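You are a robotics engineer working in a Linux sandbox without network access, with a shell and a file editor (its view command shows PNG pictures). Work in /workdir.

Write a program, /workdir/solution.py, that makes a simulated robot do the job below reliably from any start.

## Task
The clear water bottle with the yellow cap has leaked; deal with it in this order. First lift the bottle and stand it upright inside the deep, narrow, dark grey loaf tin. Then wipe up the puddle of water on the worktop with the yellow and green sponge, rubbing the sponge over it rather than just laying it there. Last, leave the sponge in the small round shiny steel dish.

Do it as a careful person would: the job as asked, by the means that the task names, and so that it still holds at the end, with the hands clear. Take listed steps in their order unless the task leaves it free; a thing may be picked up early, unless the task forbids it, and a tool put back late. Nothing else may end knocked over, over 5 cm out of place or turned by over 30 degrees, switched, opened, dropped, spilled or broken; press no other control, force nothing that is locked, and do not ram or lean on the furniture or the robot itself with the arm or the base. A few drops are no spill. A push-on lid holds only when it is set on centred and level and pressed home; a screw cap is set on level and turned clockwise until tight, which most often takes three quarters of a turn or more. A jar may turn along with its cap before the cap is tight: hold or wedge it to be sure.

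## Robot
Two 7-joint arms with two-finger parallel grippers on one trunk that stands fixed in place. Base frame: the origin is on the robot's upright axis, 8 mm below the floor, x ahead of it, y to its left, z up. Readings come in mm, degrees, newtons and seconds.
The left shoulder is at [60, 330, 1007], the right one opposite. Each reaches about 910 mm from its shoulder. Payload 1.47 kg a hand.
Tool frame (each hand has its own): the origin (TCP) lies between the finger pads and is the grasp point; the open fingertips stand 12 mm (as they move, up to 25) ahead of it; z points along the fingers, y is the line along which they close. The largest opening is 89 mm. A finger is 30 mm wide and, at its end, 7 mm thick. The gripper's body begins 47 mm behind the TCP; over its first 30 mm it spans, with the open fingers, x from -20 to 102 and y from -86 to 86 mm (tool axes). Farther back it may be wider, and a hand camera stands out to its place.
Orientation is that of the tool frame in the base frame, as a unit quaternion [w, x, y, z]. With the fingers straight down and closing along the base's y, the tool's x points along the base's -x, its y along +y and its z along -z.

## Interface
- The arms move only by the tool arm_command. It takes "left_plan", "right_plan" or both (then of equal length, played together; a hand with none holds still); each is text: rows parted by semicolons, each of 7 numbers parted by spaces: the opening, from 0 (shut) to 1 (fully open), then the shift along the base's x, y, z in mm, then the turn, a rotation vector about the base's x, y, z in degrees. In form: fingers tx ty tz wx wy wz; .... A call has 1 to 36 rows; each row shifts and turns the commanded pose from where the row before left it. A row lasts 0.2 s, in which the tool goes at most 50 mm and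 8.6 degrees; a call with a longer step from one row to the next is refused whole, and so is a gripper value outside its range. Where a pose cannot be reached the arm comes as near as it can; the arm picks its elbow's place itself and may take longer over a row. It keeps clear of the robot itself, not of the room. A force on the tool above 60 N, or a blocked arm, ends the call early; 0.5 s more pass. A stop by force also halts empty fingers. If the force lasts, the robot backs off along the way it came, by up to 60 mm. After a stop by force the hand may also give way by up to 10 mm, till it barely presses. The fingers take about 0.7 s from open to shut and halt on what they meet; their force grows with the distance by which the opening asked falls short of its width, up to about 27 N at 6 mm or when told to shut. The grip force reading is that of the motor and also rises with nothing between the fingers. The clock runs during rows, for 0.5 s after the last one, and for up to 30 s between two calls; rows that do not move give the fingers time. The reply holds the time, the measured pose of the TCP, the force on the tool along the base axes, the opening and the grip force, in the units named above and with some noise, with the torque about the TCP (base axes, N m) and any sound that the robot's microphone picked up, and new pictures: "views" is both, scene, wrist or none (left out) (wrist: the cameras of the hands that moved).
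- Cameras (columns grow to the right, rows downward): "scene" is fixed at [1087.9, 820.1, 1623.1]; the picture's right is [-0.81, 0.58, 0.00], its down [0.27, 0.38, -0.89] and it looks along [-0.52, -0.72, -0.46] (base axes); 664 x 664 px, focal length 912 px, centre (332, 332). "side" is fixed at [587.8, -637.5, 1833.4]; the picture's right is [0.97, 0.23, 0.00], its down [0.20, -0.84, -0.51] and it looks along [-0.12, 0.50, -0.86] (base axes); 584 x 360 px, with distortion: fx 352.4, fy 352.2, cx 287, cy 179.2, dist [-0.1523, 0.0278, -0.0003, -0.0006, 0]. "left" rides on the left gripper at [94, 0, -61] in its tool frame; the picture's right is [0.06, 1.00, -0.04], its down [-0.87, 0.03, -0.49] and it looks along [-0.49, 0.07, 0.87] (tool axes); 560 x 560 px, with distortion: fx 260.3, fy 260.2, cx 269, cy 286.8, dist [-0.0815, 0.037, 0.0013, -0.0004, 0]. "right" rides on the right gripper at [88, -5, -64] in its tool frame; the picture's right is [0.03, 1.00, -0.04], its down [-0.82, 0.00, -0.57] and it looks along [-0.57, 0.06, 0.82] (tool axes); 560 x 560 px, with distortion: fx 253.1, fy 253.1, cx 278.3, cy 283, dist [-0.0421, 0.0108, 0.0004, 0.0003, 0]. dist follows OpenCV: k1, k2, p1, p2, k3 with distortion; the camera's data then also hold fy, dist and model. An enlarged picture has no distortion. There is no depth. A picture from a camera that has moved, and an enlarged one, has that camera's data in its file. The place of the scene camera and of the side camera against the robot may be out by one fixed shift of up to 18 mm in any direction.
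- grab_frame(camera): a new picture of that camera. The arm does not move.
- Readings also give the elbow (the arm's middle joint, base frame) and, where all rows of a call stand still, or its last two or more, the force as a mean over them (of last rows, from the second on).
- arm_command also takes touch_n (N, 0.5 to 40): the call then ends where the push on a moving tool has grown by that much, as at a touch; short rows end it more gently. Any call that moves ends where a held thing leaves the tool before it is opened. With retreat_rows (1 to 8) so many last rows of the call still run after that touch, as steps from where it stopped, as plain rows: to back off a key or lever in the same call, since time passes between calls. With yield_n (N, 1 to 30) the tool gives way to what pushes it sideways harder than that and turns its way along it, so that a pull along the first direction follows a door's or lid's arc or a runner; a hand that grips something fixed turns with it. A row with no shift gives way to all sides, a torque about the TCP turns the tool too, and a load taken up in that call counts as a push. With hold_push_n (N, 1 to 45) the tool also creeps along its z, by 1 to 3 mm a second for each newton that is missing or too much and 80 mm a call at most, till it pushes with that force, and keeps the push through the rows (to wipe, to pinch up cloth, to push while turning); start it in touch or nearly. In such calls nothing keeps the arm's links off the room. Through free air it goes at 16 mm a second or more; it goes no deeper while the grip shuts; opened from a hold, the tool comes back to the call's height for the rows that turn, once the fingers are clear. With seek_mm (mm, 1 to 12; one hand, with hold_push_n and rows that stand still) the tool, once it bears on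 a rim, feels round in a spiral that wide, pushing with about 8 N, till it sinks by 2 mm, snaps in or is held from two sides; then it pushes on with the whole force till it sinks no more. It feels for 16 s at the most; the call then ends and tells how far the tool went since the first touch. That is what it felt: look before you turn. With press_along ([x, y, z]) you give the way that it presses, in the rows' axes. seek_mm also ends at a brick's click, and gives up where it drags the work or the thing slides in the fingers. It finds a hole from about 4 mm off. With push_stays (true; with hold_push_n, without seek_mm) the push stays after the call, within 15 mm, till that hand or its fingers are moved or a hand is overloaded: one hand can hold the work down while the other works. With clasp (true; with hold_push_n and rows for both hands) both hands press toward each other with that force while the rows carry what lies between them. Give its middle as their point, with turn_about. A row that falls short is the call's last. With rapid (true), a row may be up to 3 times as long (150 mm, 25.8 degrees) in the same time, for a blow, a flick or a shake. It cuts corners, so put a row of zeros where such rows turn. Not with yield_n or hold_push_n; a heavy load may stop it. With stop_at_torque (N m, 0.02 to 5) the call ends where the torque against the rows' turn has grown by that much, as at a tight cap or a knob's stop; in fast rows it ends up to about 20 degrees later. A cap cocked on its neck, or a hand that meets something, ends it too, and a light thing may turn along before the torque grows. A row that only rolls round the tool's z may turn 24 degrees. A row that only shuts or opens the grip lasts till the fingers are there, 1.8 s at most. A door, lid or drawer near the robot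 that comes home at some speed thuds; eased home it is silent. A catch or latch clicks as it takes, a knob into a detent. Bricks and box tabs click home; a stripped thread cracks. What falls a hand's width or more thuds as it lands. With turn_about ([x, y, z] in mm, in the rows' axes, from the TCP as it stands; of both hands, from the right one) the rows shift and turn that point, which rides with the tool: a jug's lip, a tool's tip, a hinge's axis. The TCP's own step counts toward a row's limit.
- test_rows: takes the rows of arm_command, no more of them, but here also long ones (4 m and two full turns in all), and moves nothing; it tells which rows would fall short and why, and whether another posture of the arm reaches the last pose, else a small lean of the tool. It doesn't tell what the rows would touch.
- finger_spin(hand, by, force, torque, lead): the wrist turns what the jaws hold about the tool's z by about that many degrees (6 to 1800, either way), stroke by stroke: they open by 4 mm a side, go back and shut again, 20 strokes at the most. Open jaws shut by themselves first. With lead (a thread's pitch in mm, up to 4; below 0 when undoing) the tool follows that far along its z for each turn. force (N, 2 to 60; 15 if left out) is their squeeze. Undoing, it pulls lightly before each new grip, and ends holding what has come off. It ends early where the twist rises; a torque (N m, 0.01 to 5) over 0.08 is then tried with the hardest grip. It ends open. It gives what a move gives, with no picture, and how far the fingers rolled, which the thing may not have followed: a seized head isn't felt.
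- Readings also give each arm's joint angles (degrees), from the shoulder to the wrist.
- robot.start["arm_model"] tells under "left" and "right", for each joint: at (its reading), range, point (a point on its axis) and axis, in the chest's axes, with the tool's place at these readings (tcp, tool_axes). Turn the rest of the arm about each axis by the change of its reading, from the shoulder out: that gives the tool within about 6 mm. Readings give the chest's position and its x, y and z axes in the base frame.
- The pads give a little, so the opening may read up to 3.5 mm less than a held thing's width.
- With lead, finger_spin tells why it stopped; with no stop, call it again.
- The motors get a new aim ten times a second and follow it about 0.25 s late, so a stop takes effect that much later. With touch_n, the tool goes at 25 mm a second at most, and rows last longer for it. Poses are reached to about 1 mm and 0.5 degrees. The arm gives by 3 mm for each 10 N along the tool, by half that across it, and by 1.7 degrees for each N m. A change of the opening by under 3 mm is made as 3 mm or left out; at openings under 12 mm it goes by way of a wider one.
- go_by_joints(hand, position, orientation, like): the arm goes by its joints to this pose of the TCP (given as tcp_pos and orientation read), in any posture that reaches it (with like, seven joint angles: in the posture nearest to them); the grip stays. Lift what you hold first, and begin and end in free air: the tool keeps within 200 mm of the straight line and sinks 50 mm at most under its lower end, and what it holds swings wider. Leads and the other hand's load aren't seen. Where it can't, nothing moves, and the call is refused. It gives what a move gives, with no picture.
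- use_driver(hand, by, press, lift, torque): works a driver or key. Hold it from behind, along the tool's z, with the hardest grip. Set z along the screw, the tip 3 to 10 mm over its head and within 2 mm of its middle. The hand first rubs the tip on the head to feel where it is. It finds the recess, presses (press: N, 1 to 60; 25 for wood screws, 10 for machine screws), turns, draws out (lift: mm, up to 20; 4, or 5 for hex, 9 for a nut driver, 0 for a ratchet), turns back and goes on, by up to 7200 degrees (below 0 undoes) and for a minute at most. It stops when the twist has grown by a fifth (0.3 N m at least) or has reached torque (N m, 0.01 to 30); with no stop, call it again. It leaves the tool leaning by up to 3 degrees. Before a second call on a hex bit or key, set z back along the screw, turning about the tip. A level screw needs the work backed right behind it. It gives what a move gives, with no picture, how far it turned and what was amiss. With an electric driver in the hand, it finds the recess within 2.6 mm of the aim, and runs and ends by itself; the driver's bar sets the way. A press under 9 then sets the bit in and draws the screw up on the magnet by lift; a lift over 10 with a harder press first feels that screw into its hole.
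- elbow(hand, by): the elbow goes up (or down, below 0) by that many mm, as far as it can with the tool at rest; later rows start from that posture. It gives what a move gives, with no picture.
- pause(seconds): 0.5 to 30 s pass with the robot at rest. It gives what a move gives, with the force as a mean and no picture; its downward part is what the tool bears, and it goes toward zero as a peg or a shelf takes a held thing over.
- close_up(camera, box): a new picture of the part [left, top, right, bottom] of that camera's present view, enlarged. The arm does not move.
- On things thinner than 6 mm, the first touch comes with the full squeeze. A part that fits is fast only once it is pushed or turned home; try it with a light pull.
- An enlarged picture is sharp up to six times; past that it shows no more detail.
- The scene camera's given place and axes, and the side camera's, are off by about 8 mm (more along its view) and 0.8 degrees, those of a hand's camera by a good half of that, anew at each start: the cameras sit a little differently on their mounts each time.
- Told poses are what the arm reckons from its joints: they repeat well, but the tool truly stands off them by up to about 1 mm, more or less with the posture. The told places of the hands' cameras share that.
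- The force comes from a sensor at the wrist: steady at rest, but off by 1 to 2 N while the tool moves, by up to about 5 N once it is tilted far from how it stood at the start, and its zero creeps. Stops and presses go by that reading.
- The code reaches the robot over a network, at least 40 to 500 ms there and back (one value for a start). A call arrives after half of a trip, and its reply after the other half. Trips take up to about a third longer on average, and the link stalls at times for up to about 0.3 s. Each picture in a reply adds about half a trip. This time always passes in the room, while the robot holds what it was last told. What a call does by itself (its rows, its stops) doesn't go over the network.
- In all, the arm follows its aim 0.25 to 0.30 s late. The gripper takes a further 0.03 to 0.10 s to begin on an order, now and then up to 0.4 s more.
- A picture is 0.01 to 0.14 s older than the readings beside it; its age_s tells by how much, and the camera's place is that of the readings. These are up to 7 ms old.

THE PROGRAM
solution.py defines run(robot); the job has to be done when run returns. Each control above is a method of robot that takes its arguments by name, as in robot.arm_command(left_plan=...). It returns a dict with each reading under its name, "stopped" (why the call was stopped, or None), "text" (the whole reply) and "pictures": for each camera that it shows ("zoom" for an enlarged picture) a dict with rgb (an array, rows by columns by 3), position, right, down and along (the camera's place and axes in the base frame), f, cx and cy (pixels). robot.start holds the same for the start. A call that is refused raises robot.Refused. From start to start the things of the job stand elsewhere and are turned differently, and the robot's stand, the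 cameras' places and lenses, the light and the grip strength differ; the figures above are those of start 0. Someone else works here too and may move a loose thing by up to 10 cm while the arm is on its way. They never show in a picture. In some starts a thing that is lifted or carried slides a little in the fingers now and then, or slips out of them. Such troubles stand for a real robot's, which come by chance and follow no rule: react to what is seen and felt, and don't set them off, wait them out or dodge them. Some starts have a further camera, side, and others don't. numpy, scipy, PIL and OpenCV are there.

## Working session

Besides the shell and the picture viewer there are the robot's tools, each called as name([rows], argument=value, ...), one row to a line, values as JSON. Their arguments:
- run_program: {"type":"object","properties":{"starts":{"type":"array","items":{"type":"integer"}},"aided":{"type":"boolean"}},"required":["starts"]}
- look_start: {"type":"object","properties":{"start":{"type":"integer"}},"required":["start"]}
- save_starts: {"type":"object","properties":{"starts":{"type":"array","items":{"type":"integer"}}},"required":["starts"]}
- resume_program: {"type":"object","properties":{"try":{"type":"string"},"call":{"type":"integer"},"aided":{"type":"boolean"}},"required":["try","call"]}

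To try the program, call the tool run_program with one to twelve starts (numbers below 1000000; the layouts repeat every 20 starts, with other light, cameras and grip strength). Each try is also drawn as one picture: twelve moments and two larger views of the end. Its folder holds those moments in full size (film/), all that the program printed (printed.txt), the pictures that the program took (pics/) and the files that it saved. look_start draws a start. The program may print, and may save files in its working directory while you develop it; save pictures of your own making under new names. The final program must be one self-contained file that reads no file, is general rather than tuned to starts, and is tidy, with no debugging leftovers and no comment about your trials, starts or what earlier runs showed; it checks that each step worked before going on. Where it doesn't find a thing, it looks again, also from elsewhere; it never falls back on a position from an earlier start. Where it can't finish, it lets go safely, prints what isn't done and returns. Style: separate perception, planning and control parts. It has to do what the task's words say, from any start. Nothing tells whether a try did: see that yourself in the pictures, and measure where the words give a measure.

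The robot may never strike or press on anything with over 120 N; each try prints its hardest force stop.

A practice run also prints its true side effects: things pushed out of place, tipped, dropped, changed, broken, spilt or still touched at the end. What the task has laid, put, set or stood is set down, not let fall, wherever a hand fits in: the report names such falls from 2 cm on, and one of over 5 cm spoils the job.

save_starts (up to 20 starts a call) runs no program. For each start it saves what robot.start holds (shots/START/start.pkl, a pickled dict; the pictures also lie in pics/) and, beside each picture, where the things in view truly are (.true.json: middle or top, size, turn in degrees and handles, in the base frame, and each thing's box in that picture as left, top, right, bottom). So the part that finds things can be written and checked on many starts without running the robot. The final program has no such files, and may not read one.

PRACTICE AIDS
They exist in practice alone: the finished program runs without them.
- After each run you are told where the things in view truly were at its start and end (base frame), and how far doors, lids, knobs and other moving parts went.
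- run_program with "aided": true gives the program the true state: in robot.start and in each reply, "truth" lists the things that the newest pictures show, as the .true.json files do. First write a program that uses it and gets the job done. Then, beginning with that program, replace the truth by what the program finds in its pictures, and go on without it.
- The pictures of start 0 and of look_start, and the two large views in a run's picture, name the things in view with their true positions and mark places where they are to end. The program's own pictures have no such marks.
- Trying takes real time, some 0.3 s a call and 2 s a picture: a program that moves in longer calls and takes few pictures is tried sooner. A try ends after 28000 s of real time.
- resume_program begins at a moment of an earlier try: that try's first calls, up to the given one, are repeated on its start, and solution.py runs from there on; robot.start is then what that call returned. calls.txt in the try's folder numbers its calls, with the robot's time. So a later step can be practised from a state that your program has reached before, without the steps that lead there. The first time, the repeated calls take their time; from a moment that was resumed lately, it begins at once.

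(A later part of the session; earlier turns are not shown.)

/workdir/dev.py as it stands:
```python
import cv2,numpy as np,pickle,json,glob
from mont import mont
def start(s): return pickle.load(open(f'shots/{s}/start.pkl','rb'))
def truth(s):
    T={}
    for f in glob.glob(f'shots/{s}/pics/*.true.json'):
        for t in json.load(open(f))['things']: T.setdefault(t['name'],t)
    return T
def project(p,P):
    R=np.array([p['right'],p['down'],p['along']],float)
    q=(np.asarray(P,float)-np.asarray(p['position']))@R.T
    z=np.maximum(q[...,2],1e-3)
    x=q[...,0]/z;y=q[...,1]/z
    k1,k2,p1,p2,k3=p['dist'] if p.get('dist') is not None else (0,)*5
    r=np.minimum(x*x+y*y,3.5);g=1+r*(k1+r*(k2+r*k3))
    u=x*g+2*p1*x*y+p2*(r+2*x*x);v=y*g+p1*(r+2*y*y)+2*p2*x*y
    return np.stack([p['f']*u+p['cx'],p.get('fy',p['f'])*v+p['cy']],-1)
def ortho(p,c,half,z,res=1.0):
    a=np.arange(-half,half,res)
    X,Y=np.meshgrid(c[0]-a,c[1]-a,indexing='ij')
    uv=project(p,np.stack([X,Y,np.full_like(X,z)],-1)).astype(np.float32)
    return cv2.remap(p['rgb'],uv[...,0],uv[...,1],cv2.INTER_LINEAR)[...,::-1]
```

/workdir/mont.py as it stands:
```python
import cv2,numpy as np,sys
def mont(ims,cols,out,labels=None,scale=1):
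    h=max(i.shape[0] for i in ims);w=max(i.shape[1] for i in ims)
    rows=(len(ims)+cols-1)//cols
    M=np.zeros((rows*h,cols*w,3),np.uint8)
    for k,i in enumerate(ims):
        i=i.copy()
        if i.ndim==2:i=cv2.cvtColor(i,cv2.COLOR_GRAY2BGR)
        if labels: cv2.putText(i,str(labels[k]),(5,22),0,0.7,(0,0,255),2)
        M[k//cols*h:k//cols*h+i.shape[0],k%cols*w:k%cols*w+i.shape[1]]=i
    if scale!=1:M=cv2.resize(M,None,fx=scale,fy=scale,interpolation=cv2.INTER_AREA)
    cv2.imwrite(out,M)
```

View /workdir/v/a.png

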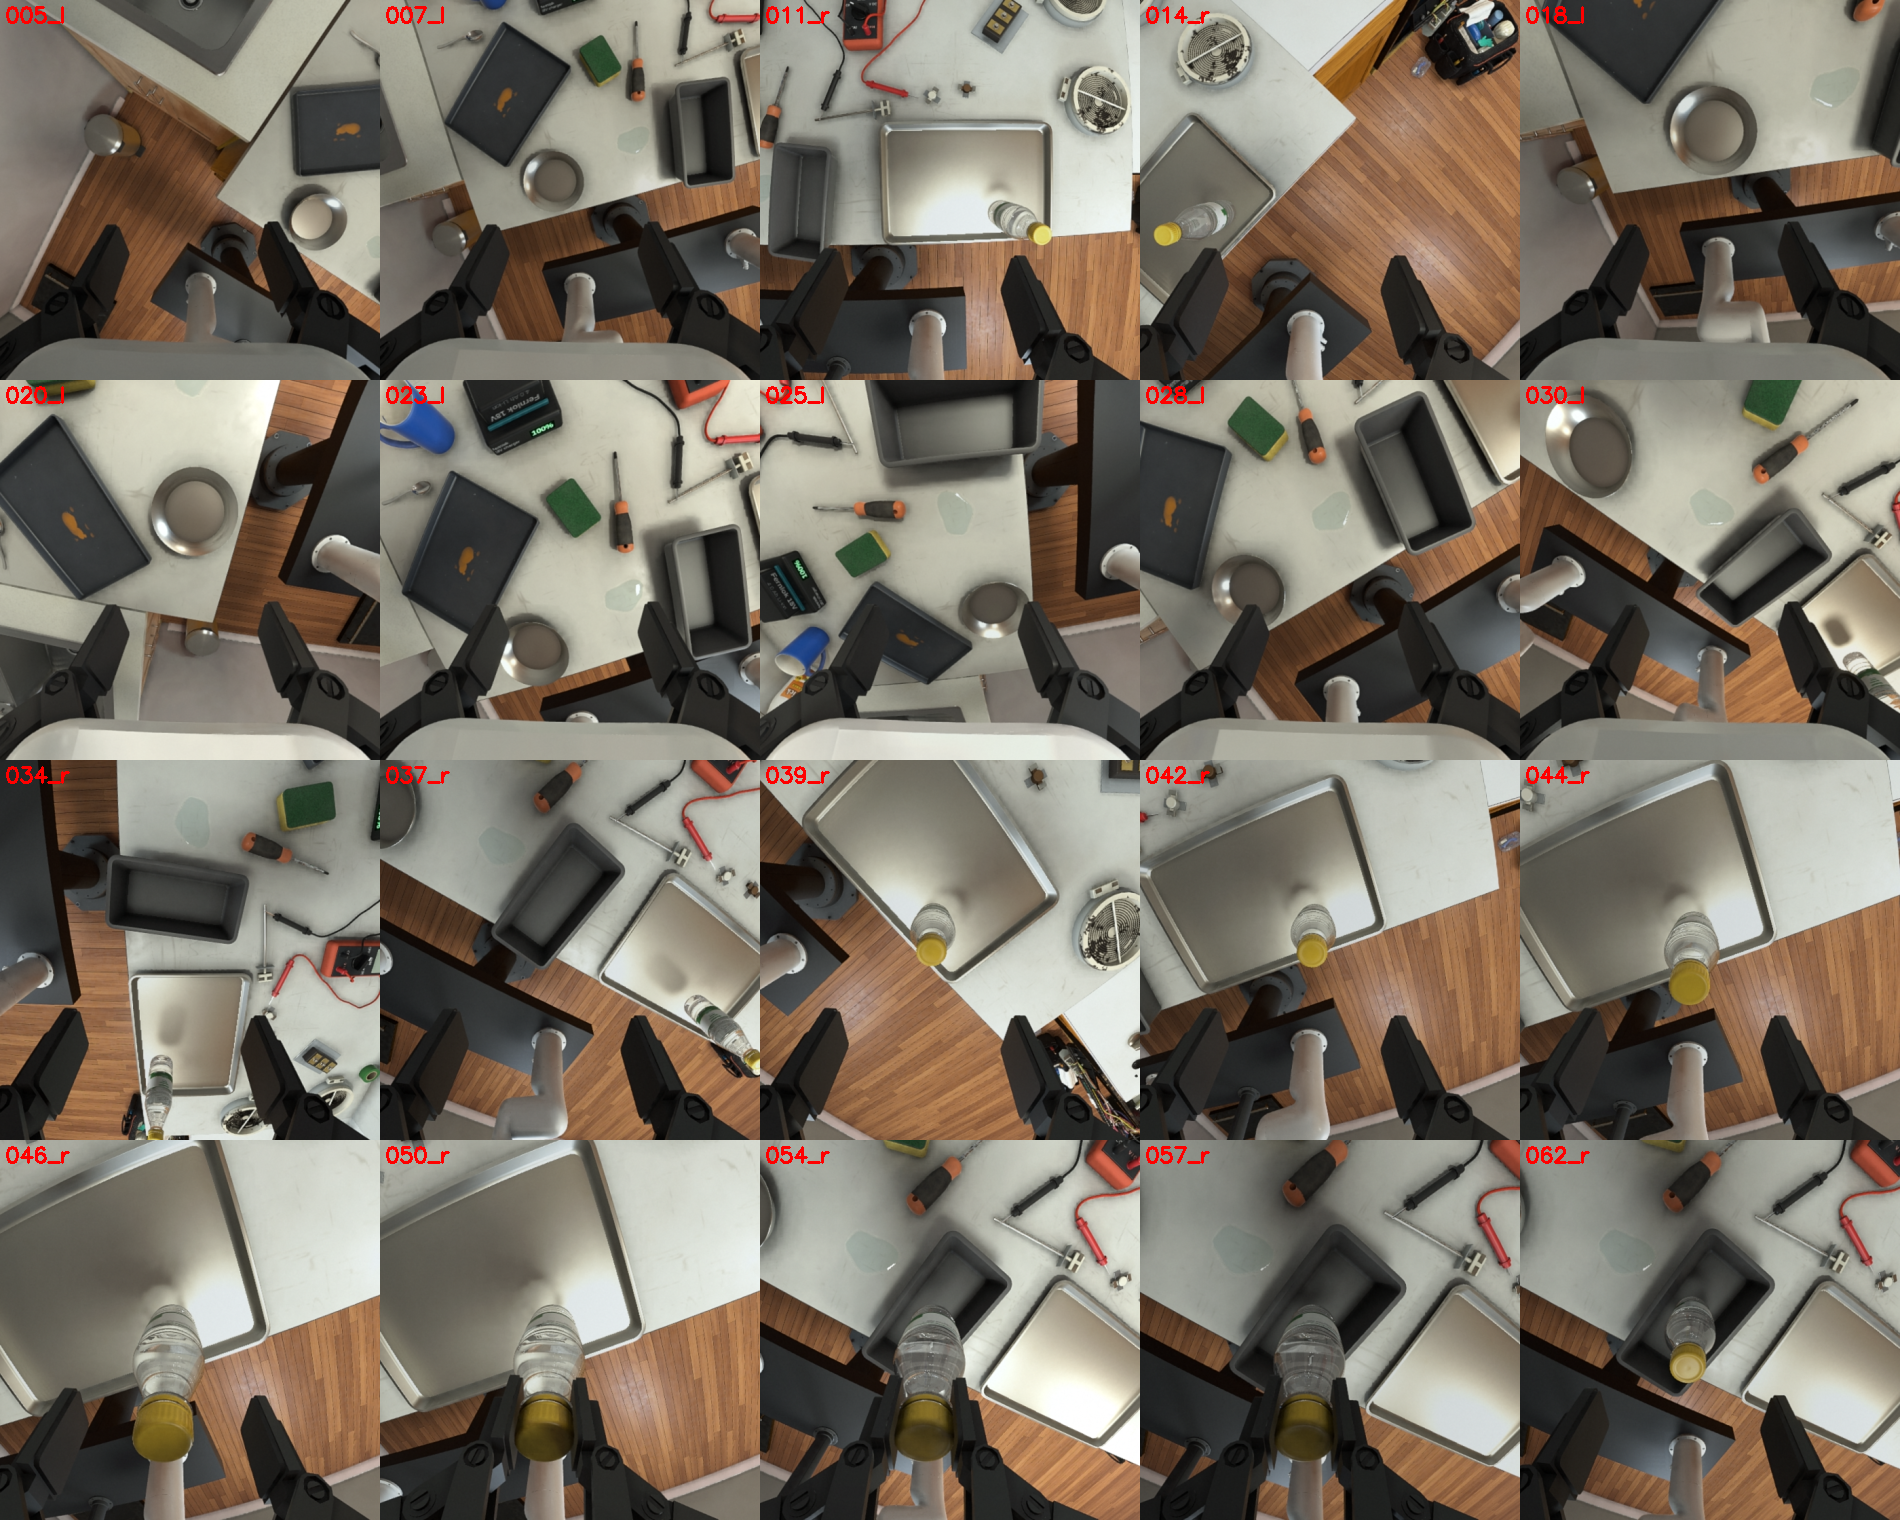

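```bash
cd /workdir; cat >> logwrap.py <<'E'
import builtins as _b
def print(*a, **k):
    with open('log.txt', 'a') as f: _b.print(*a, file=f)
    if a and str(a[0]).startswith(('Not done', 'Done', 'Trace')): _b.print(*a)
E
cat lib1.py logwrap.py collect.py > solution.py
```

```text
(no output)
```

run_program(starts=[40,1,2,3,5,6,7,9,30,11,15,16], aided=true)

```text
start 40: the program ran to its end; ended at 91 s after 49 calls; force stops 0; side effects: sponge was laid on the spill, not wiped over it; picture: runs/005_start40/film.png
truly, at the start (base frame, mm): water bottle middle [544.0, -491.0, 1021.0], turned 51.0 degrees; loaf tin middle [559.0, -154.0, 956.0], turned -1.0 degrees; sponge middle [743.0, 88.0, 939.0]; steel parts dish middle [569.0, 178.0, 938.0], turned 178.0 degrees
truly, at the end (base frame, mm): water bottle middle [559.0, -154.0, 1020.0], turned 89.0 degrees; loaf tin middle [559.0, -154.0, 956.0], turned -1.0 degrees; sponge middle [743.0, 88.0, 939.0]; steel parts dish middle [569.0, 178.0, 938.0], turned 178.0 degrees; lid middle [559.0, -154.0, 1112.0], turned 89.0 degrees; oven temperature sensor middle [711.0, -282.0, 928.0], turned -91.0 degrees; cross screwdriver middle [807.0, -2.0, 939.0], turned 37.0 degrees; black test probe middle [843.0, -209.0, 930.0], turned -92.0 degrees; black lead plug middle [881.0, -253.0, 968.0], turned -95.0 degrees; red lead plug middle [878.0, -287.0, 968.0], turned -95.0 degrees; baking tray middle [533.0, -473.0, 932.0], turned -95.0 degrees; multimeter dial middle [927.0, -274.0, 965.0], turned to 0.0 degrees (shut 0.0, open 120.0); new thermal fuse middle [708.0, -488.0, 928.0], turned -108.0 degrees
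truly, parts that move: multimeter dial turns from 0 (shut) to 120 (open) degrees: 0 at the start, 0 to 0 on the way, 0 at the end

start 1: the program ran to its end; ended at 92 s after 49 calls; force stops 0; side effects: sponge was laid on the spill, not wiped over it; picture: runs/005_start1/film.png
truly, at the start (base frame, mm): water bottle middle [607.0, -290.0, 1005.0], turned 172.0 degrees; loaf tin middle [544.0, -111.0, 942.0], turned 12.0 degrees; sponge middle [793.0, 120.0, 926.0]; steel parts dish middle [539.0, 288.0, 925.0], turned 126.0 degrees; lid middle [607.0, -290.0, 1094.0], turned 172.0 degrees
truly, at the end (base frame, mm): water bottle middle [544.0, -110.0, 1005.0], turned -168.0 degrees; loaf tin middle [544.0, -111.0, 942.0], turned 12.0 degrees; sponge middle [793.0, 120.0, 926.0]; steel parts dish middle [539.0, 288.0, 925.0], turned 126.0 degrees; lid middle [544.0, -110.0, 1093.0], turned -168.0 degrees; oven temperature sensor middle [719.0, -173.0, 915.0], turned -96.0 degrees; cross screwdriver middle [775.0, -6.0, 925.0], turned 29.0 degrees; new thermal fuse middle [738.0, -340.0, 916.0], turned -23.0 degrees; baking tray middle [554.0, -423.0, 919.0], turned -91.0 degrees; black lead plug middle [885.0, -180.0, 955.0], turned -91.0 degrees; red lead plug middle [885.0, -214.0, 955.0], turned -91.0 degrees; black test probe middle [874.0, -85.0, 918.0], turned -42.0 degrees; red test probe middle [838.0, -302.0, 918.0], turned -40.0 degrees
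truly, parts that move: spare pack release button turns from 0 (shut) to 14 (open) degrees: -0 at the start, -0 to -0 on the way, -0 at the end; multimeter dial turns from 0 (shut) to 120 (open) degrees: 0 at the start, 0 to 0 on the way, 0 at the end

start 2: the program ran to its end; ended at 90 s after 49 calls; force stops 0; side effects: sponge was laid on the spill, not wiped over it; picture: runs/005_start2/film.png
truly, at the start (base frame, mm): water bottle middle [455.0, -511.0, 1018.0], turned -132.0 degrees; loaf tin middle [547.0, -137.0, 950.0], turned -13.0 degrees; sponge middle [716.0, 114.0, 931.0]; steel parts dish middle [544.0, 294.0, 931.0], turned 86.0 degrees; lid middle [455.0, -511.0, 1114.0], turned -132.0 degrees
truly, at the end (base frame, mm): water bottle middle [548.0, -136.0, 1018.0], turned -86.0 degrees; loaf tin middle [547.0, -137.0, 950.0], turned -13.0 degrees; sponge middle [716.0, 114.0, 931.0]; steel parts dish middle [544.0, 294.0, 931.0], turned 86.0 degrees; lid middle [548.0, -136.0, 1114.0], turned -86.0 degrees; oven temperature sensor middle [699.0, -249.0, 921.0], turned -91.0 degrees; black test probe middle [796.0, -168.0, 923.0], turned -33.0 degrees; cross screwdriver middle [778.0, 11.0, 930.0], turned 6.0 degrees; black lead plug middle [872.0, -209.0, 961.0], turned -90.0 degrees; red lead plug middle [872.0, -243.0, 961.0], turned -90.0 degrees; baking tray middle [545.0, -458.0, 925.0], turned -90.0 degrees; new thermal fuse middle [744.0, -398.0, 921.0], turned -70.0 degrees; red test probe middle [819.0, -369.0, 923.0], turned -34.0 degrees; multimeter dial middle [920.0, -225.0, 958.0], turned to 0.0 degrees (shut 0.0, open 120.0)
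truly, parts that move: multimeter dial turns from 0 (shut) to 120 (open) degrees: 0 at the start, 0 to 0 on the way, 0 at the end

start 3: the program ran to its end; ended at 93 s after 49 calls; force stops 0; side effects: sponge was laid on the spill, not wiped over it; picture: runs/005_start3/film.png
truly, at the start (base frame, mm): water bottle middle [468.0, -534.0, 1010.0], turned -90.0 degrees; loaf tin middle [565.0, -179.0, 944.0], turned -1.0 degrees; sponge middle [782.0, 65.0, 927.0]; steel parts dish middle [554.0, 175.0, 926.0], turned 41.0 degrees
truly, at the end (base frame, mm): water bottle middle [565.0, -179.0, 1010.0], turned -46.0 degrees; loaf tin middle [565.0, -179.0, 944.0], turned -1.0 degrees; sponge middle [782.0, 65.0, 927.0]; steel parts dish middle [554.0, 175.0, 926.0], turned 41.0 degrees; lid middle [565.0, -179.0, 1103.0], turned -46.0 degrees; oven temperature sensor middle [713.0, -278.0, 916.0], turned -92.0 degrees; cross screwdriver middle [768.0, -34.0, 925.0], turned -29.0 degrees; black test probe middle [852.0, -175.0, 919.0], turned -114.0 degrees; new thermal fuse middle [752.0, -413.0, 916.0], turned -56.0 degrees; black lead plug middle [887.0, -260.0, 956.0], turned -92.0 degrees; red lead plug middle [886.0, -294.0, 956.0], turned -92.0 degrees; baking tray middle [551.0, -495.0, 920.0], turned -92.0 degrees; red test probe middle [848.0, -311.0, 919.0], turned -155.0 degrees; multimeter dial middle [934.0, -279.0, 953.0], turned to 0.0 degrees (shut 0.0, open 120.0)
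truly, parts that move: spares drawer slides from 0 (shut) to 400 (open) mm: 0 at the start, 0 to 0 on the way, 0 at the end; spare pack release button turns from 0 (shut) to 14 (open) degrees: -0 at the start, -0 to -0 on the way, -0 at the end; tool drawer slides from 0 (shut) to 400 (open) mm: 0 at the start, 0 to 0 on the way, 0 at the end; multimeter dial turns from 0 (shut) to 120 (open) degrees: 0 at the start, 0 to 0 on the way, 0 at the end

start 5: the program ran to its end; ended at 89 s after 49 calls; force stops 0; side effects: sponge was laid on the spill, not wiped over it; picture: runs/005_start5/film.png
truly, at the start (base frame, mm): water bottle middle [559.0, -403.0, 1016.0], turned 127.0 degrees; loaf tin middle [457.0, -117.0, 952.0], turned -162.0 degrees; sponge middle [690.0, 152.0, 935.0]; steel parts dish middle [482.0, 392.0, 935.0], turned 63.0 degrees; lid middle [559.0, -403.0, 1106.0], turned 127.0 degrees; cross screwdriver middle [672.0, 58.0, 933.0], turned 7.0 degrees
truly, at the end (base frame, mm): water bottle middle [457.0, -117.0, 1015.0], turned 163.0 degrees; loaf tin middle [457.0, -117.0, 952.0], turned -162.0 degrees; sponge middle [690.0, 152.0, 935.0]; steel parts dish middle [482.0, 392.0, 935.0], turned 63.0 degrees; lid middle [457.0, -117.0, 1105.0], turned 163.0 degrees; oven temperature sensor middle [645.0, -153.0, 925.0], turned -60.0 degrees; cross screwdriver middle [672.0, 58.0, 933.0], turned 7.0 degrees; red test probe middle [731.0, -210.0, 926.0], turned -123.0 degrees; baking tray middle [502.0, -424.0, 928.0], turned -89.0 degrees; black test probe middle [756.0, -74.0, 926.0], turned -93.0 degrees; black lead plug middle [831.0, -161.0, 964.0], turned -90.0 degrees; new thermal fuse middle [715.0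, -361.0, 925.0], turned -59.0 degrees; red lead plug middle [832.0, -195.0, 964.0], turned -90.0 degrees
truly, parts that move: spare pack release button turns from 0 (shut) to 14 (open) degrees: -0 at the start, -0 to -0 on the way, -0 at the end; multimeter dial turns from 0 (shut) to 120 (open) degrees: 0 at the start, 0 to 0 on the way, 0 at the end

start 6: the program ran to its end; ended at 90 s after 49 calls; force stops 0; side effects: sponge was laid on the spill, not wiped over it; picture: runs/005_start6/film.png
truly, at the start (base frame, mm): water bottle middle [527.0, -446.0, 1009.0], turned -172.0 degrees; loaf tin middle [506.0, -169.0, 943.0], turned 158.0 degrees; sponge middle [653.0, 84.0, 924.0]; steel parts dish middle [493.0, 174.0, 924.0], turned 80.0 degrees; lid middle [527.0, -446.0, 1104.0], turned -172.0 degrees; cross screwdriver middle [723.0, -48.0, 923.0], turned 14.0 degrees
truly, at the end (base frame, mm): water bottle middle [506.0, -170.0, 1010.0], turned -138.0 degrees; loaf tin middle [506.0, -169.0, 943.0], turned 158.0 degrees; sponge middle [653.0, 84.0, 924.0]; steel parts dish middle [493.0, 174.0, 924.0], turned 80.0 degrees; lid middle [506.0, -170.0, 1104.0], turned -138.0 degrees; oven temperature sensor middle [679.0, -256.0, 914.0], turned -94.0 degrees; cross screwdriver middle [723.0, -48.0, 923.0], turned 14.0 degrees; black test probe middle [789.0, -135.0, 916.0], turned -61.0 degrees; baking tray middle [510.0, -468.0, 916.0], turned -94.0 degrees; new thermal fuse middle [710.0, -403.0, 914.0], turned -63.0 degrees; red lead plug middle [851.0, -277.0, 954.0], turned -94.0 degrees; red test probe middle [795.0, -395.0, 916.0], turned -32.0 degrees
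truly, parts that move: multimeter dial turns from 0 (shut) to 120 (open) degrees: 0 at the start, 0 to 0 on the way, 0 at the end

start 7: the program ran to its end; ended at 89 s after 49 calls; force stops 0; side effects: sponge was laid on the spill, not wiped over it; picture: runs/005_start7/film.png
truly, at the start (base frame, mm): water bottle middle [435.0, -446.0, 1015.0], turned 117.0 degrees; loaf tin middle [514.0, -90.0, 951.0], turned 8.0 degrees; sponge middle [750.0, 140.0, 935.0]; steel parts dish middle [478.0, 337.0, 934.0], turned -29.0 degrees; lid middle [435.0, -446.0, 1105.0], turned 117.0 degrees; baking tray middle [517.0, -391.0, 927.0], turned -89.0 degrees
truly, at the end (base frame, mm): water bottle middle [514.0, -90.0, 1015.0], turned 162.0 degrees; loaf tin middle [514.0, -90.0, 951.0], turned 8.0 degrees; sponge middle [750.0, 140.0, 935.0]; steel parts dish middle [478.0, 337.0, 934.0], turned -29.0 degrees; lid middle [514.0, -90.0, 1105.0], turned 162.0 degrees; oven temperature sensor middle [678.0, -156.0, 924.0], turned -88.0 degrees; cross screwdriver middle [724.0, 75.0, 933.0], turned -16.0 degrees; red test probe middle [756.0, -232.0, 927.0], turned -68.0 degrees; baking tray middle [517.0, -391.0, 927.0], turned -89.0 degrees; black lead plug middle [850.0, -144.0, 964.0], turned -89.0 degrees; black test probe middle [823.0, -53.0, 927.0], turned -20.0 degrees; red lead plug middle [850.0, -178.0, 964.0], turned -89.0 degrees; new thermal fuse middle [714.0, -362.0, 924.0], turned -109.0 degrees; multimeter dial middle [898.0, -161.0, 961.0], turned to 0.0 degrees (shut 0.0, open 120.0)
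truly, parts that move: spare pack release button turns from 0 (shut) to 14 (open) degrees: -0 at the start, -0 to -0 on the way, -0 at the end; multimeter dial turns from 0 (shut) to 120 (open) degrees: 0 at the start, 0 to 0 on the way, 0 at the end

start 9: the program ran to its end; ended at 93 s after 49 calls; force stops 0; side effects: sponge was laid on the spill, not wiped over it; picture: runs/005_start9/film.png
truly, at the start (base frame, mm): water bottle middle [461.0, -322.0, 1017.0], turned -46.0 degrees; loaf tin middle [533.0, -96.0, 949.0], turned 19.0 degrees; sponge middle [736.0, 138.0, 931.0]; steel parts dish middle [524.0, 234.0, 930.0], turned 4.0 degrees; lid middle [461.0, -322.0, 1113.0], turned -46.0 degrees; oven temperature sensor middle [693.0, -183.0, 920.0], turned -87.0 degrees; baking tray middle [548.0, -413.0, 924.0], turned -87.0 degrees
truly, at the end (base frame, mm): water bottle middle [531.0, -95.0, 1017.0], turned -20.0 degrees; loaf tin middle [533.0, -96.0, 949.0], turned 19.0 degrees; sponge middle [736.0, 138.0, 931.0]; steel parts dish middle [524.0, 234.0, 930.0], turned 4.0 degrees; lid middle [531.0, -95.0, 1113.0], turned -20.0 degrees; oven temperature sensor middle [693.0, -183.0, 920.0], turned -87.0 degrees; cross screwdriver middle [757.0, 47.0, 931.0], turned 1.0 degrees; baking tray middle [548.0, -413.0, 924.0], turned -87.0 degrees; black test probe middle [845.0, -41.0, 923.0], turned -70.0 degrees; new thermal fuse middle [755.0, -342.0, 920.0], turned -65.0 degrees; red test probe middle [828.0, -300.0, 923.0], turned -25.0 degrees; multimeter dial middle [913.0, -166.0, 957.0], turned to 0.0 degrees (shut 0.0, open 120.0)
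truly, parts that move: spare pack release button turns from 0 (shut) to 14 (open) degrees: -0 at the start, -0 to -0 on the way, -0 at the end; multimeter dial turns from 0 (shut) to 120 (open) degrees: 0 at the start, 0 to 0 on the way, 0 at the end

start 30: the program ran to its end; ended at 97 s after 49 calls; force stops 0; side effects: sponge was laid on the spill, not wiped over it; picture: runs/005_start30/film.png
truly, at the start (base frame, mm): water bottle middle [455.0, -399.0, 1013.0], turned -142.0 degrees; loaf tin middle [526.0, -179.0, 947.0], turned -8.0 degrees; sponge middle [820.0, 45.0, 930.0]; steel parts dish middle [446.0, 151.0, 930.0], turned -163.0 degrees; lid middle [455.0, -399.0, 1104.0], turned -142.0 degrees; cross screwdriver middle [729.0, -26.0, 930.0], turned -39.0 degrees
truly, at the end (base frame, mm): water bottle middle [528.0, -178.0, 1012.0], turned -114.0 degrees; loaf tin middle [526.0, -179.0, 947.0], turned -8.0 degrees; sponge middle [820.0, 45.0, 930.0]; steel parts dish middle [446.0, 151.0, 930.0], turned -163.0 degrees; lid middle [528.0, -178.0, 1104.0], turned -114.0 degrees; oven temperature sensor middle [669.0, -269.0, 920.0], turned -92.0 degrees; black test probe middle [743.0, -173.0, 922.0], turned -51.0 degrees; cross screwdriver middle [729.0, -26.0, 930.0], turned -39.0 degrees; black lead plug middle [843.0, -250.0, 959.0], turned -92.0 degrees; red lead plug middle [842.0, -284.0, 959.0], turned -92.0 degrees; baking tray middle [499.0, -482.0, 923.0], turned -92.0 degrees; red test probe middle [775.0, -350.0, 922.0], turned -92.0 degrees; new thermal fuse middle [699.0, -467.0, 920.0], turned -110.0 degrees; multimeter dial middle [891.0, -269.0, 956.0], turned to 0.0 degrees (shut 0.0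, open 120.0)
truly, parts that move: spare pack release button turns from 0 (shut) to 14 (open) degrees: -0 at the start, -0 to -0 on the way, -0 at the end; multimeter dial turns from 0 (shut) to 120 (open) degrees: 0 at the start, 0 to 0 on the way, 0 at the end

start 11: the program ran to its end; ended at 100 s after 49 calls; force stops 0; side effects: sponge was laid on the spill, not wiped over it; picture: runs/005_start11/film.png
truly, at the start (base frame, mm): water bottle middle [538.0, -449.0, 1006.0], turned 149.0 degrees; loaf tin middle [498.0, -100.0, 943.0], turned -6.0 degrees; sponge middle [778.0, 121.0, 927.0]; steel parts dish middle [565.0, 374.0, 926.0], turned -81.0 degrees; lid middle [538.0, -449.0, 1095.0], turned 149.0 degrees; oven temperature sensor middle [654.0, -204.0, 916.0], turned -94.0 degrees; baking tray middle [482.0, -431.0, 919.0], turned -95.0 degrees; cross screwdriver middle [719.0, 26.0, 925.0], turned -24.0 degrees
truly, at the end (base frame, mm): water bottle middle [497.0, -100.0, 1006.0], turned -169.0 degrees; loaf tin middle [498.0, -100.0, 943.0], turned -6.0 degrees; sponge middle [778.0, 121.0, 927.0]; steel parts dish middle [565.0, 374.0, 926.0], turned -81.0 degrees; lid middle [497.0, -100.0, 1095.0], turned -169.0 degrees; oven temperature sensor middle [654.0, -204.0, 916.0], turned -94.0 degrees; cross screwdriver middle [719.0, 26.0, 925.0], turned -24.0 degrees; black test probe middle [771.0, -149.0, 919.0], turned -39.0 degrees; black lead plug middle [829.0, -192.0, 956.0], turned -94.0 degrees; red lead plug middle [826.0, -226.0, 956.0], turned -94.0 degrees; baking tray middle [482.0, -431.0, 919.0], turned -95.0 degrees; new thermal fuse middle [667.0, -405.0, 916.0], turned -33.0 degrees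; red test probe middle [742.0, -349.0, 919.0], turned -78.0 degrees; multimeter dial middle [875.0, -213.0, 953.0], turned to 0.0 degrees (shut 0.0, open 120.0)
truly, parts that move: spare pack release button turns from 0 (shut) to 14 (open) degrees: -0 at the start, -0 to -0 on the way, -0 at the end; multimeter dial turns from 0 (shut) to 120 (open) degrees: 0 at the start, 0 to 0 on the way, 0 at the end

start 15: the program ran to its end; ended at 114 s after 49 calls; force stops 0; side effects: sponge was laid on the spill, not wiped over it; picture: runs/005_start15/film.png
truly, at the start (base frame, mm): water bottle middle [606.0, -454.0, 1018.0], turned -167.0 degrees; loaf tin middle [548.0, -81.0, 952.0], turned -12.0 degrees; sponge middle [686.0, 188.0, 934.0]; steel parts dish middle [449.0, 316.0, 933.0], turned 73.0 degrees
truly, at the end (base frame, mm): water bottle middle [547.0, -82.0, 1018.0], turned -127.0 degrees; loaf tin middle [548.0, -81.0, 952.0], turned -12.0 degrees; sponge middle [686.0, 188.0, 934.0]; steel parts dish middle [449.0, 316.0, 933.0], turned 73.0 degrees; lid middle [547.0, -82.0, 1113.0], turned -127.0 degrees; oven temperature sensor middle [726.0, -131.0, 923.0], turned -91.0 degrees; black test probe middle [776.0, -58.0, 925.0], turned -133.0 degrees; cross screwdriver middle [753.0, 76.0, 934.0], turned 25.0 degrees; baking tray middle [587.0, -382.0, 926.0], turned -84.0 degrees; red test probe middle [813.0, -215.0, 925.0], turned -97.0 degrees; black lead plug middle [890.0, -105.0, 963.0], turned -85.0 degrees; red lead plug middle [893.0, -139.0, 963.0], turned -85.0 degrees; new thermal fuse middle [793.0, -307.0, 923.0], turned -71.0 degrees; browned thermal fuse middle [764.0, -377.0, 923.0],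 turned -43.0 degrees
truly, parts that move: spare pack release button turns from 0 (shut) to 14 (open) degrees: -0 at the start, -0 to -0 on the way, -0 at the end; multimeter dial turns from 0 (shut) to 120 (open) degrees: 0 at the start, 0 to 0 on the way, 0 at the end

start 16: the program ran to its end; ended at 88 s after 49 calls; force stops 0; side effects: sponge was laid on the spill, not wiped over it; picture: runs/005_start16/film.png
truly, at the start (base frame, mm): water bottle middle [569.0, -353.0, 1004.0], turned 93.0 degrees; loaf tin middle [487.0, -12.0, 939.0], turned 6.0 degrees; sponge middle [687.0, 225.0, 922.0]; steel parts dish middle [497.0, 474.0, 922.0], turned -68.0 degrees; lid middle [569.0, -353.0, 1095.0], turned 93.0 degrees
truly, at the end (base frame, mm): water bottle middle [487.0, -12.0, 1004.0], turned 133.0 degrees; loaf tin middle [487.0, -12.0, 939.0], turned 6.0 degrees; sponge middle [687.0, 225.0, 922.0]; steel parts dish middle [497.0, 474.0, 922.0], turned -68.0 degrees; lid middle [487.0, -12.0, 1095.0], turned 133.0 degrees; cross screwdriver middle [693.0, 89.0, 921.0], turned -17.0 degrees; oven temperature sensor middle [676.0, -129.0, 912.0], turned -87.0 degrees; black test probe middle [755.0, -43.0, 914.0], turned -52.0 degrees; black lead plug middle [848.0, -96.0, 952.0], turned -87.0 degrees; baking tray middle [532.0, -359.0, 915.0], turned -87.0 degrees; new thermal fuse middle [729.0, -271.0, 912.0], turned -46.0 degrees; red lead plug middle [850.0, -130.0, 952.0], turned -87.0 degrees
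truly, parts that move: multimeter dial turns from 0 (shut) to 120 (open) degrees: 0 at the start, 0 to 0 on the way, 0 at the end
```

```bash
cd /workdir; cat >> dev.py <<'E'
import os
from scipy.spatial.transform import Rotation
def load(run):
    """[(n, cam, pic, reply, truth)] for a run"""
    rec=pickle.load(open(run+'/rec.pkl','rb'))
    fs=sorted(glob.glob(run+'/pics/*.png'));out=[];T={};used=set()
    for n,name,k,r in rec:
        T=dict(T);T.update({t['name']:t for t in r.get('truth') or []})
        for cam,p in (r.get('pictures') or {}).items():
            f=next((f for f in fs if f not in used and f.endswith('_'+cam+'.png')),None)
            if f is None: continue
            used.add(f)
            j=json.load(open(f[:-3]+'json'));assert np.allclose(j['position'],p['position']),(f,n)
            p=dict(p);p['rgb']=cv2.imread(f)[...,::-1].copy();p['file']=f
            r=dict(r);r['pictures']=dict(r['pictures']);r['pictures'][cam]=p
            out.append((n,cam,p,r,T))
    return out
def toolpose(r,h):
    w,x,y,z=r[h+'_orientation'];return np.array(r[h+'_tcp_pos']),Rotation.from_quat([x,y,z,w]).as_matrix()
RUNS=sorted(glob.glob('runs/004_*')+glob.glob('runs/005_*'))
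E
python3 - <<'E'
from dev import *
ims=[]
for run in RUNS[2:5]:
    D=load(run)
    n,cam,p,r,T=[d for d in D if d[1]=='left'][7]
    print([k for k in r if 'right' not in k])
    t,R=toolpose(r,cam);o=r[cam+'_opening']/2
    im=cv2.resize((255*(p['rgb'][...,::-1]/255)**0.55).astype(np.uint8),None,fx=3,fy=3,interpolation=cv2.INTER_CUBIC)
    for s in(-1,1):
        for y in(o,o+7):
            P=np.array([[-15,s*y,-20],[-15,s*y,12],[15,s*y,12],[15,s*y,-20]])@R.T+t
            cv2.polylines(im,[(project(p,P)*3).astype(np.int32)],False,(0,0,255),1)
    ims.append(im[880:1400])
    print([ ((np.array(d[2]['position'])-toolpose(d[3],'left')[0])@toolpose(d[3],'left')[1]).round(1).tolist() for d in D if d[1]=='left'][:4])
mont(ims,1,'v/a.png')
E
```

```text
['stopped', 'taken', 'truth', 'pictures']Traceback (most recent call last):
  File "<stdin>", line 7, in <module>
  File "/workdir/dev.py", line 41, in toolpose
    w,x,y,z=r[h+'_orientation'];return np.array(r[h+'_tcp_pos']),Rotation.from_quat([x,y,z,w]).as_matrix()
            ~^^^^^^^^^^^^^^^^^^
KeyError: 'left_orientation'
```

View /workdir/v/a.png

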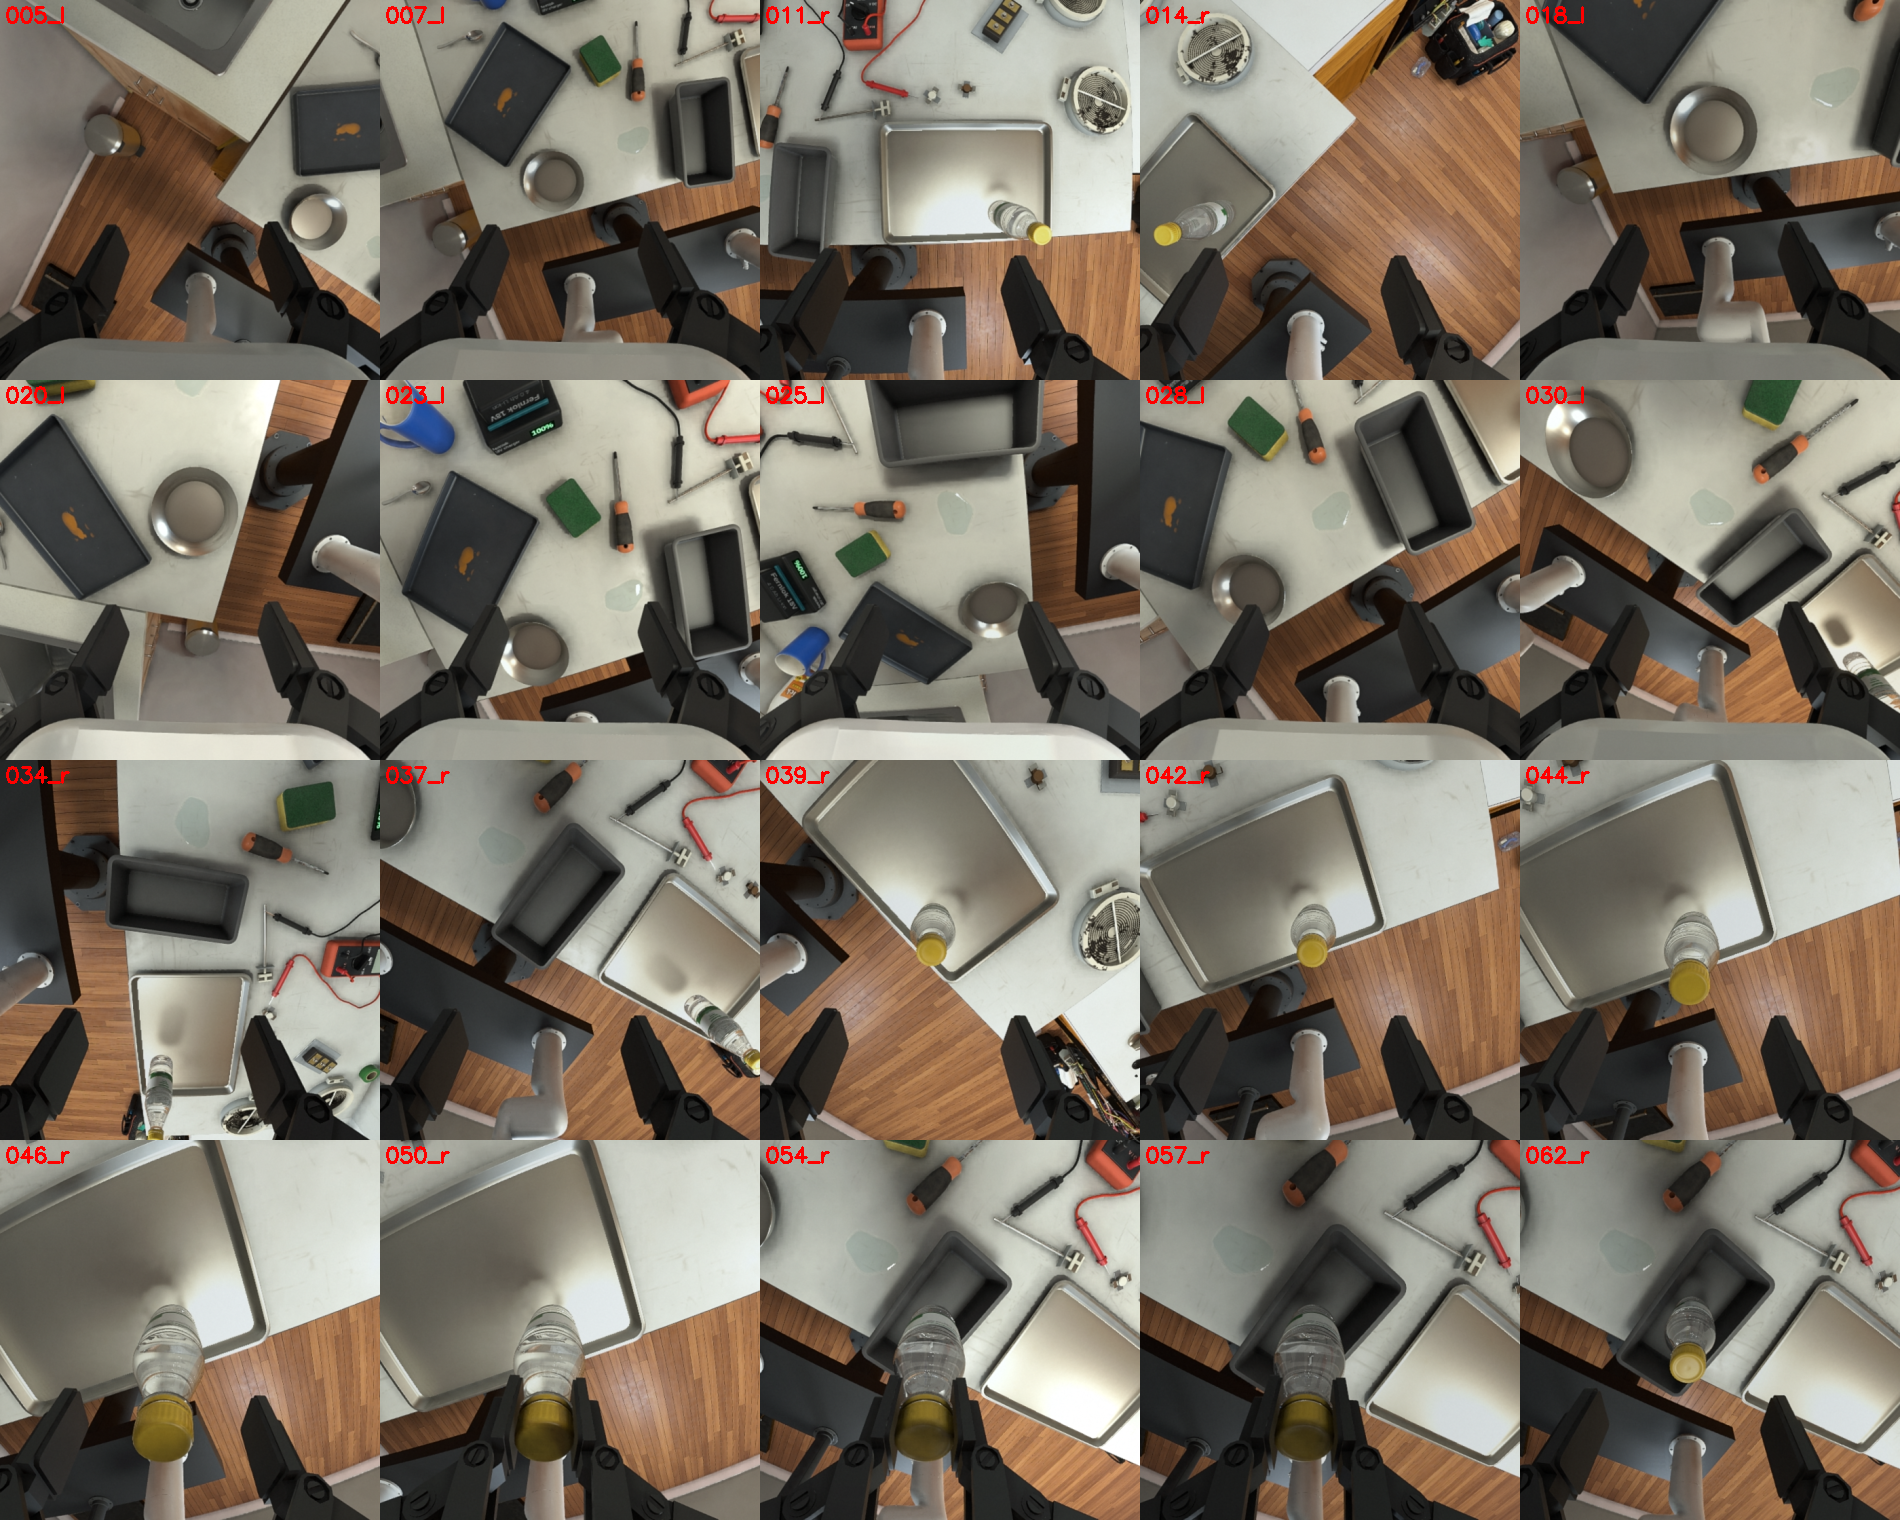

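```bash
cd /workdir; rm v/a.png; sed -i 's/out=\[\];T={};used=set()/out=[];T={};used=set();last={}/; s/        T=dict(T);T.update/        last={**last,**r};r={**last,"pictures":r.get("pictures")};T=dict(T);T.update/' dev.py
python3 - <<'E'
from dev import *
ims=[]
for run in RUNS[2:5]:
    D=load(run)
    n,cam,p,r,T=[d for d in D if d[1]=='left'][7]
    t,R=toolpose(r,cam);o=r[cam+'_opening']/2
    im=cv2.resize((255*(p['rgb'][...,::-1]/255)**0.55).astype(np.uint8),None,fx=2,fy=2,interpolation=cv2.INTER_CUBIC)
    for s in(-1,1):
        for y in(o,o+7):
            P=np.array([[-15,s*y,-20],[-15,s*y,12],[15,s*y,12],[15,s*y,-20]])@R.T+t
            cv2.polylines(im,[(project(p,P)*2).astype(np.int32)],False,(0,0,255),1)
    ims.append(im[600:930])
    print([ ((np.array(d[2]['position'])-toolpose(d[3],'left')[0])@toolpose(d[3],'left')[1]).round(1).tolist() for d in D if d[1]=='left'][:4],r['taken'])
mont(ims,1,'v/a.png')
E
```

```text
[[86.9, 6.1, -63.8], [86.8, 6.2, -63.8], [86.7, 6.4, -63.6], [86.8, 6.2, -64.2]] Traceback (most recent call last):
  File "<stdin>", line 5, in <module>
IndexError: list index out of range
```

View /workdir/v/a.png

```text
The path /workdir/v/a.png does not exist. Please provide a valid path.
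```

```bash
cd /workdir; python3 - <<'E'
from dev import *
ims=[]
for run in RUNS[4:7]:
    D=load(run)
    n,cam,p,r,T=[d for d in D if d[1]=='left'][6]
    t,R=toolpose(r,cam);o=r[cam+'_opening']/2
    im=cv2.resize((255*(p['rgb'][...,::-1]/255)**0.55).astype(np.uint8),None,fx=2,fy=2,interpolation=cv2.INTER_CUBIC)
    for s in(-1,1):
        for y in(o,o+7):
            P=np.array([[-15,s*y,-20],[-15,s*y,12],[15,s*y,12],[15,s*y,-20]])@R.T+t
            cv2.polylines(im,[(project(p,P)*2).astype(np.int32)],False,(0,0,255),1)
    ims.append(im[600:930])
mont(ims,1,'v/a.png')
E
```

```text
(no output)
```

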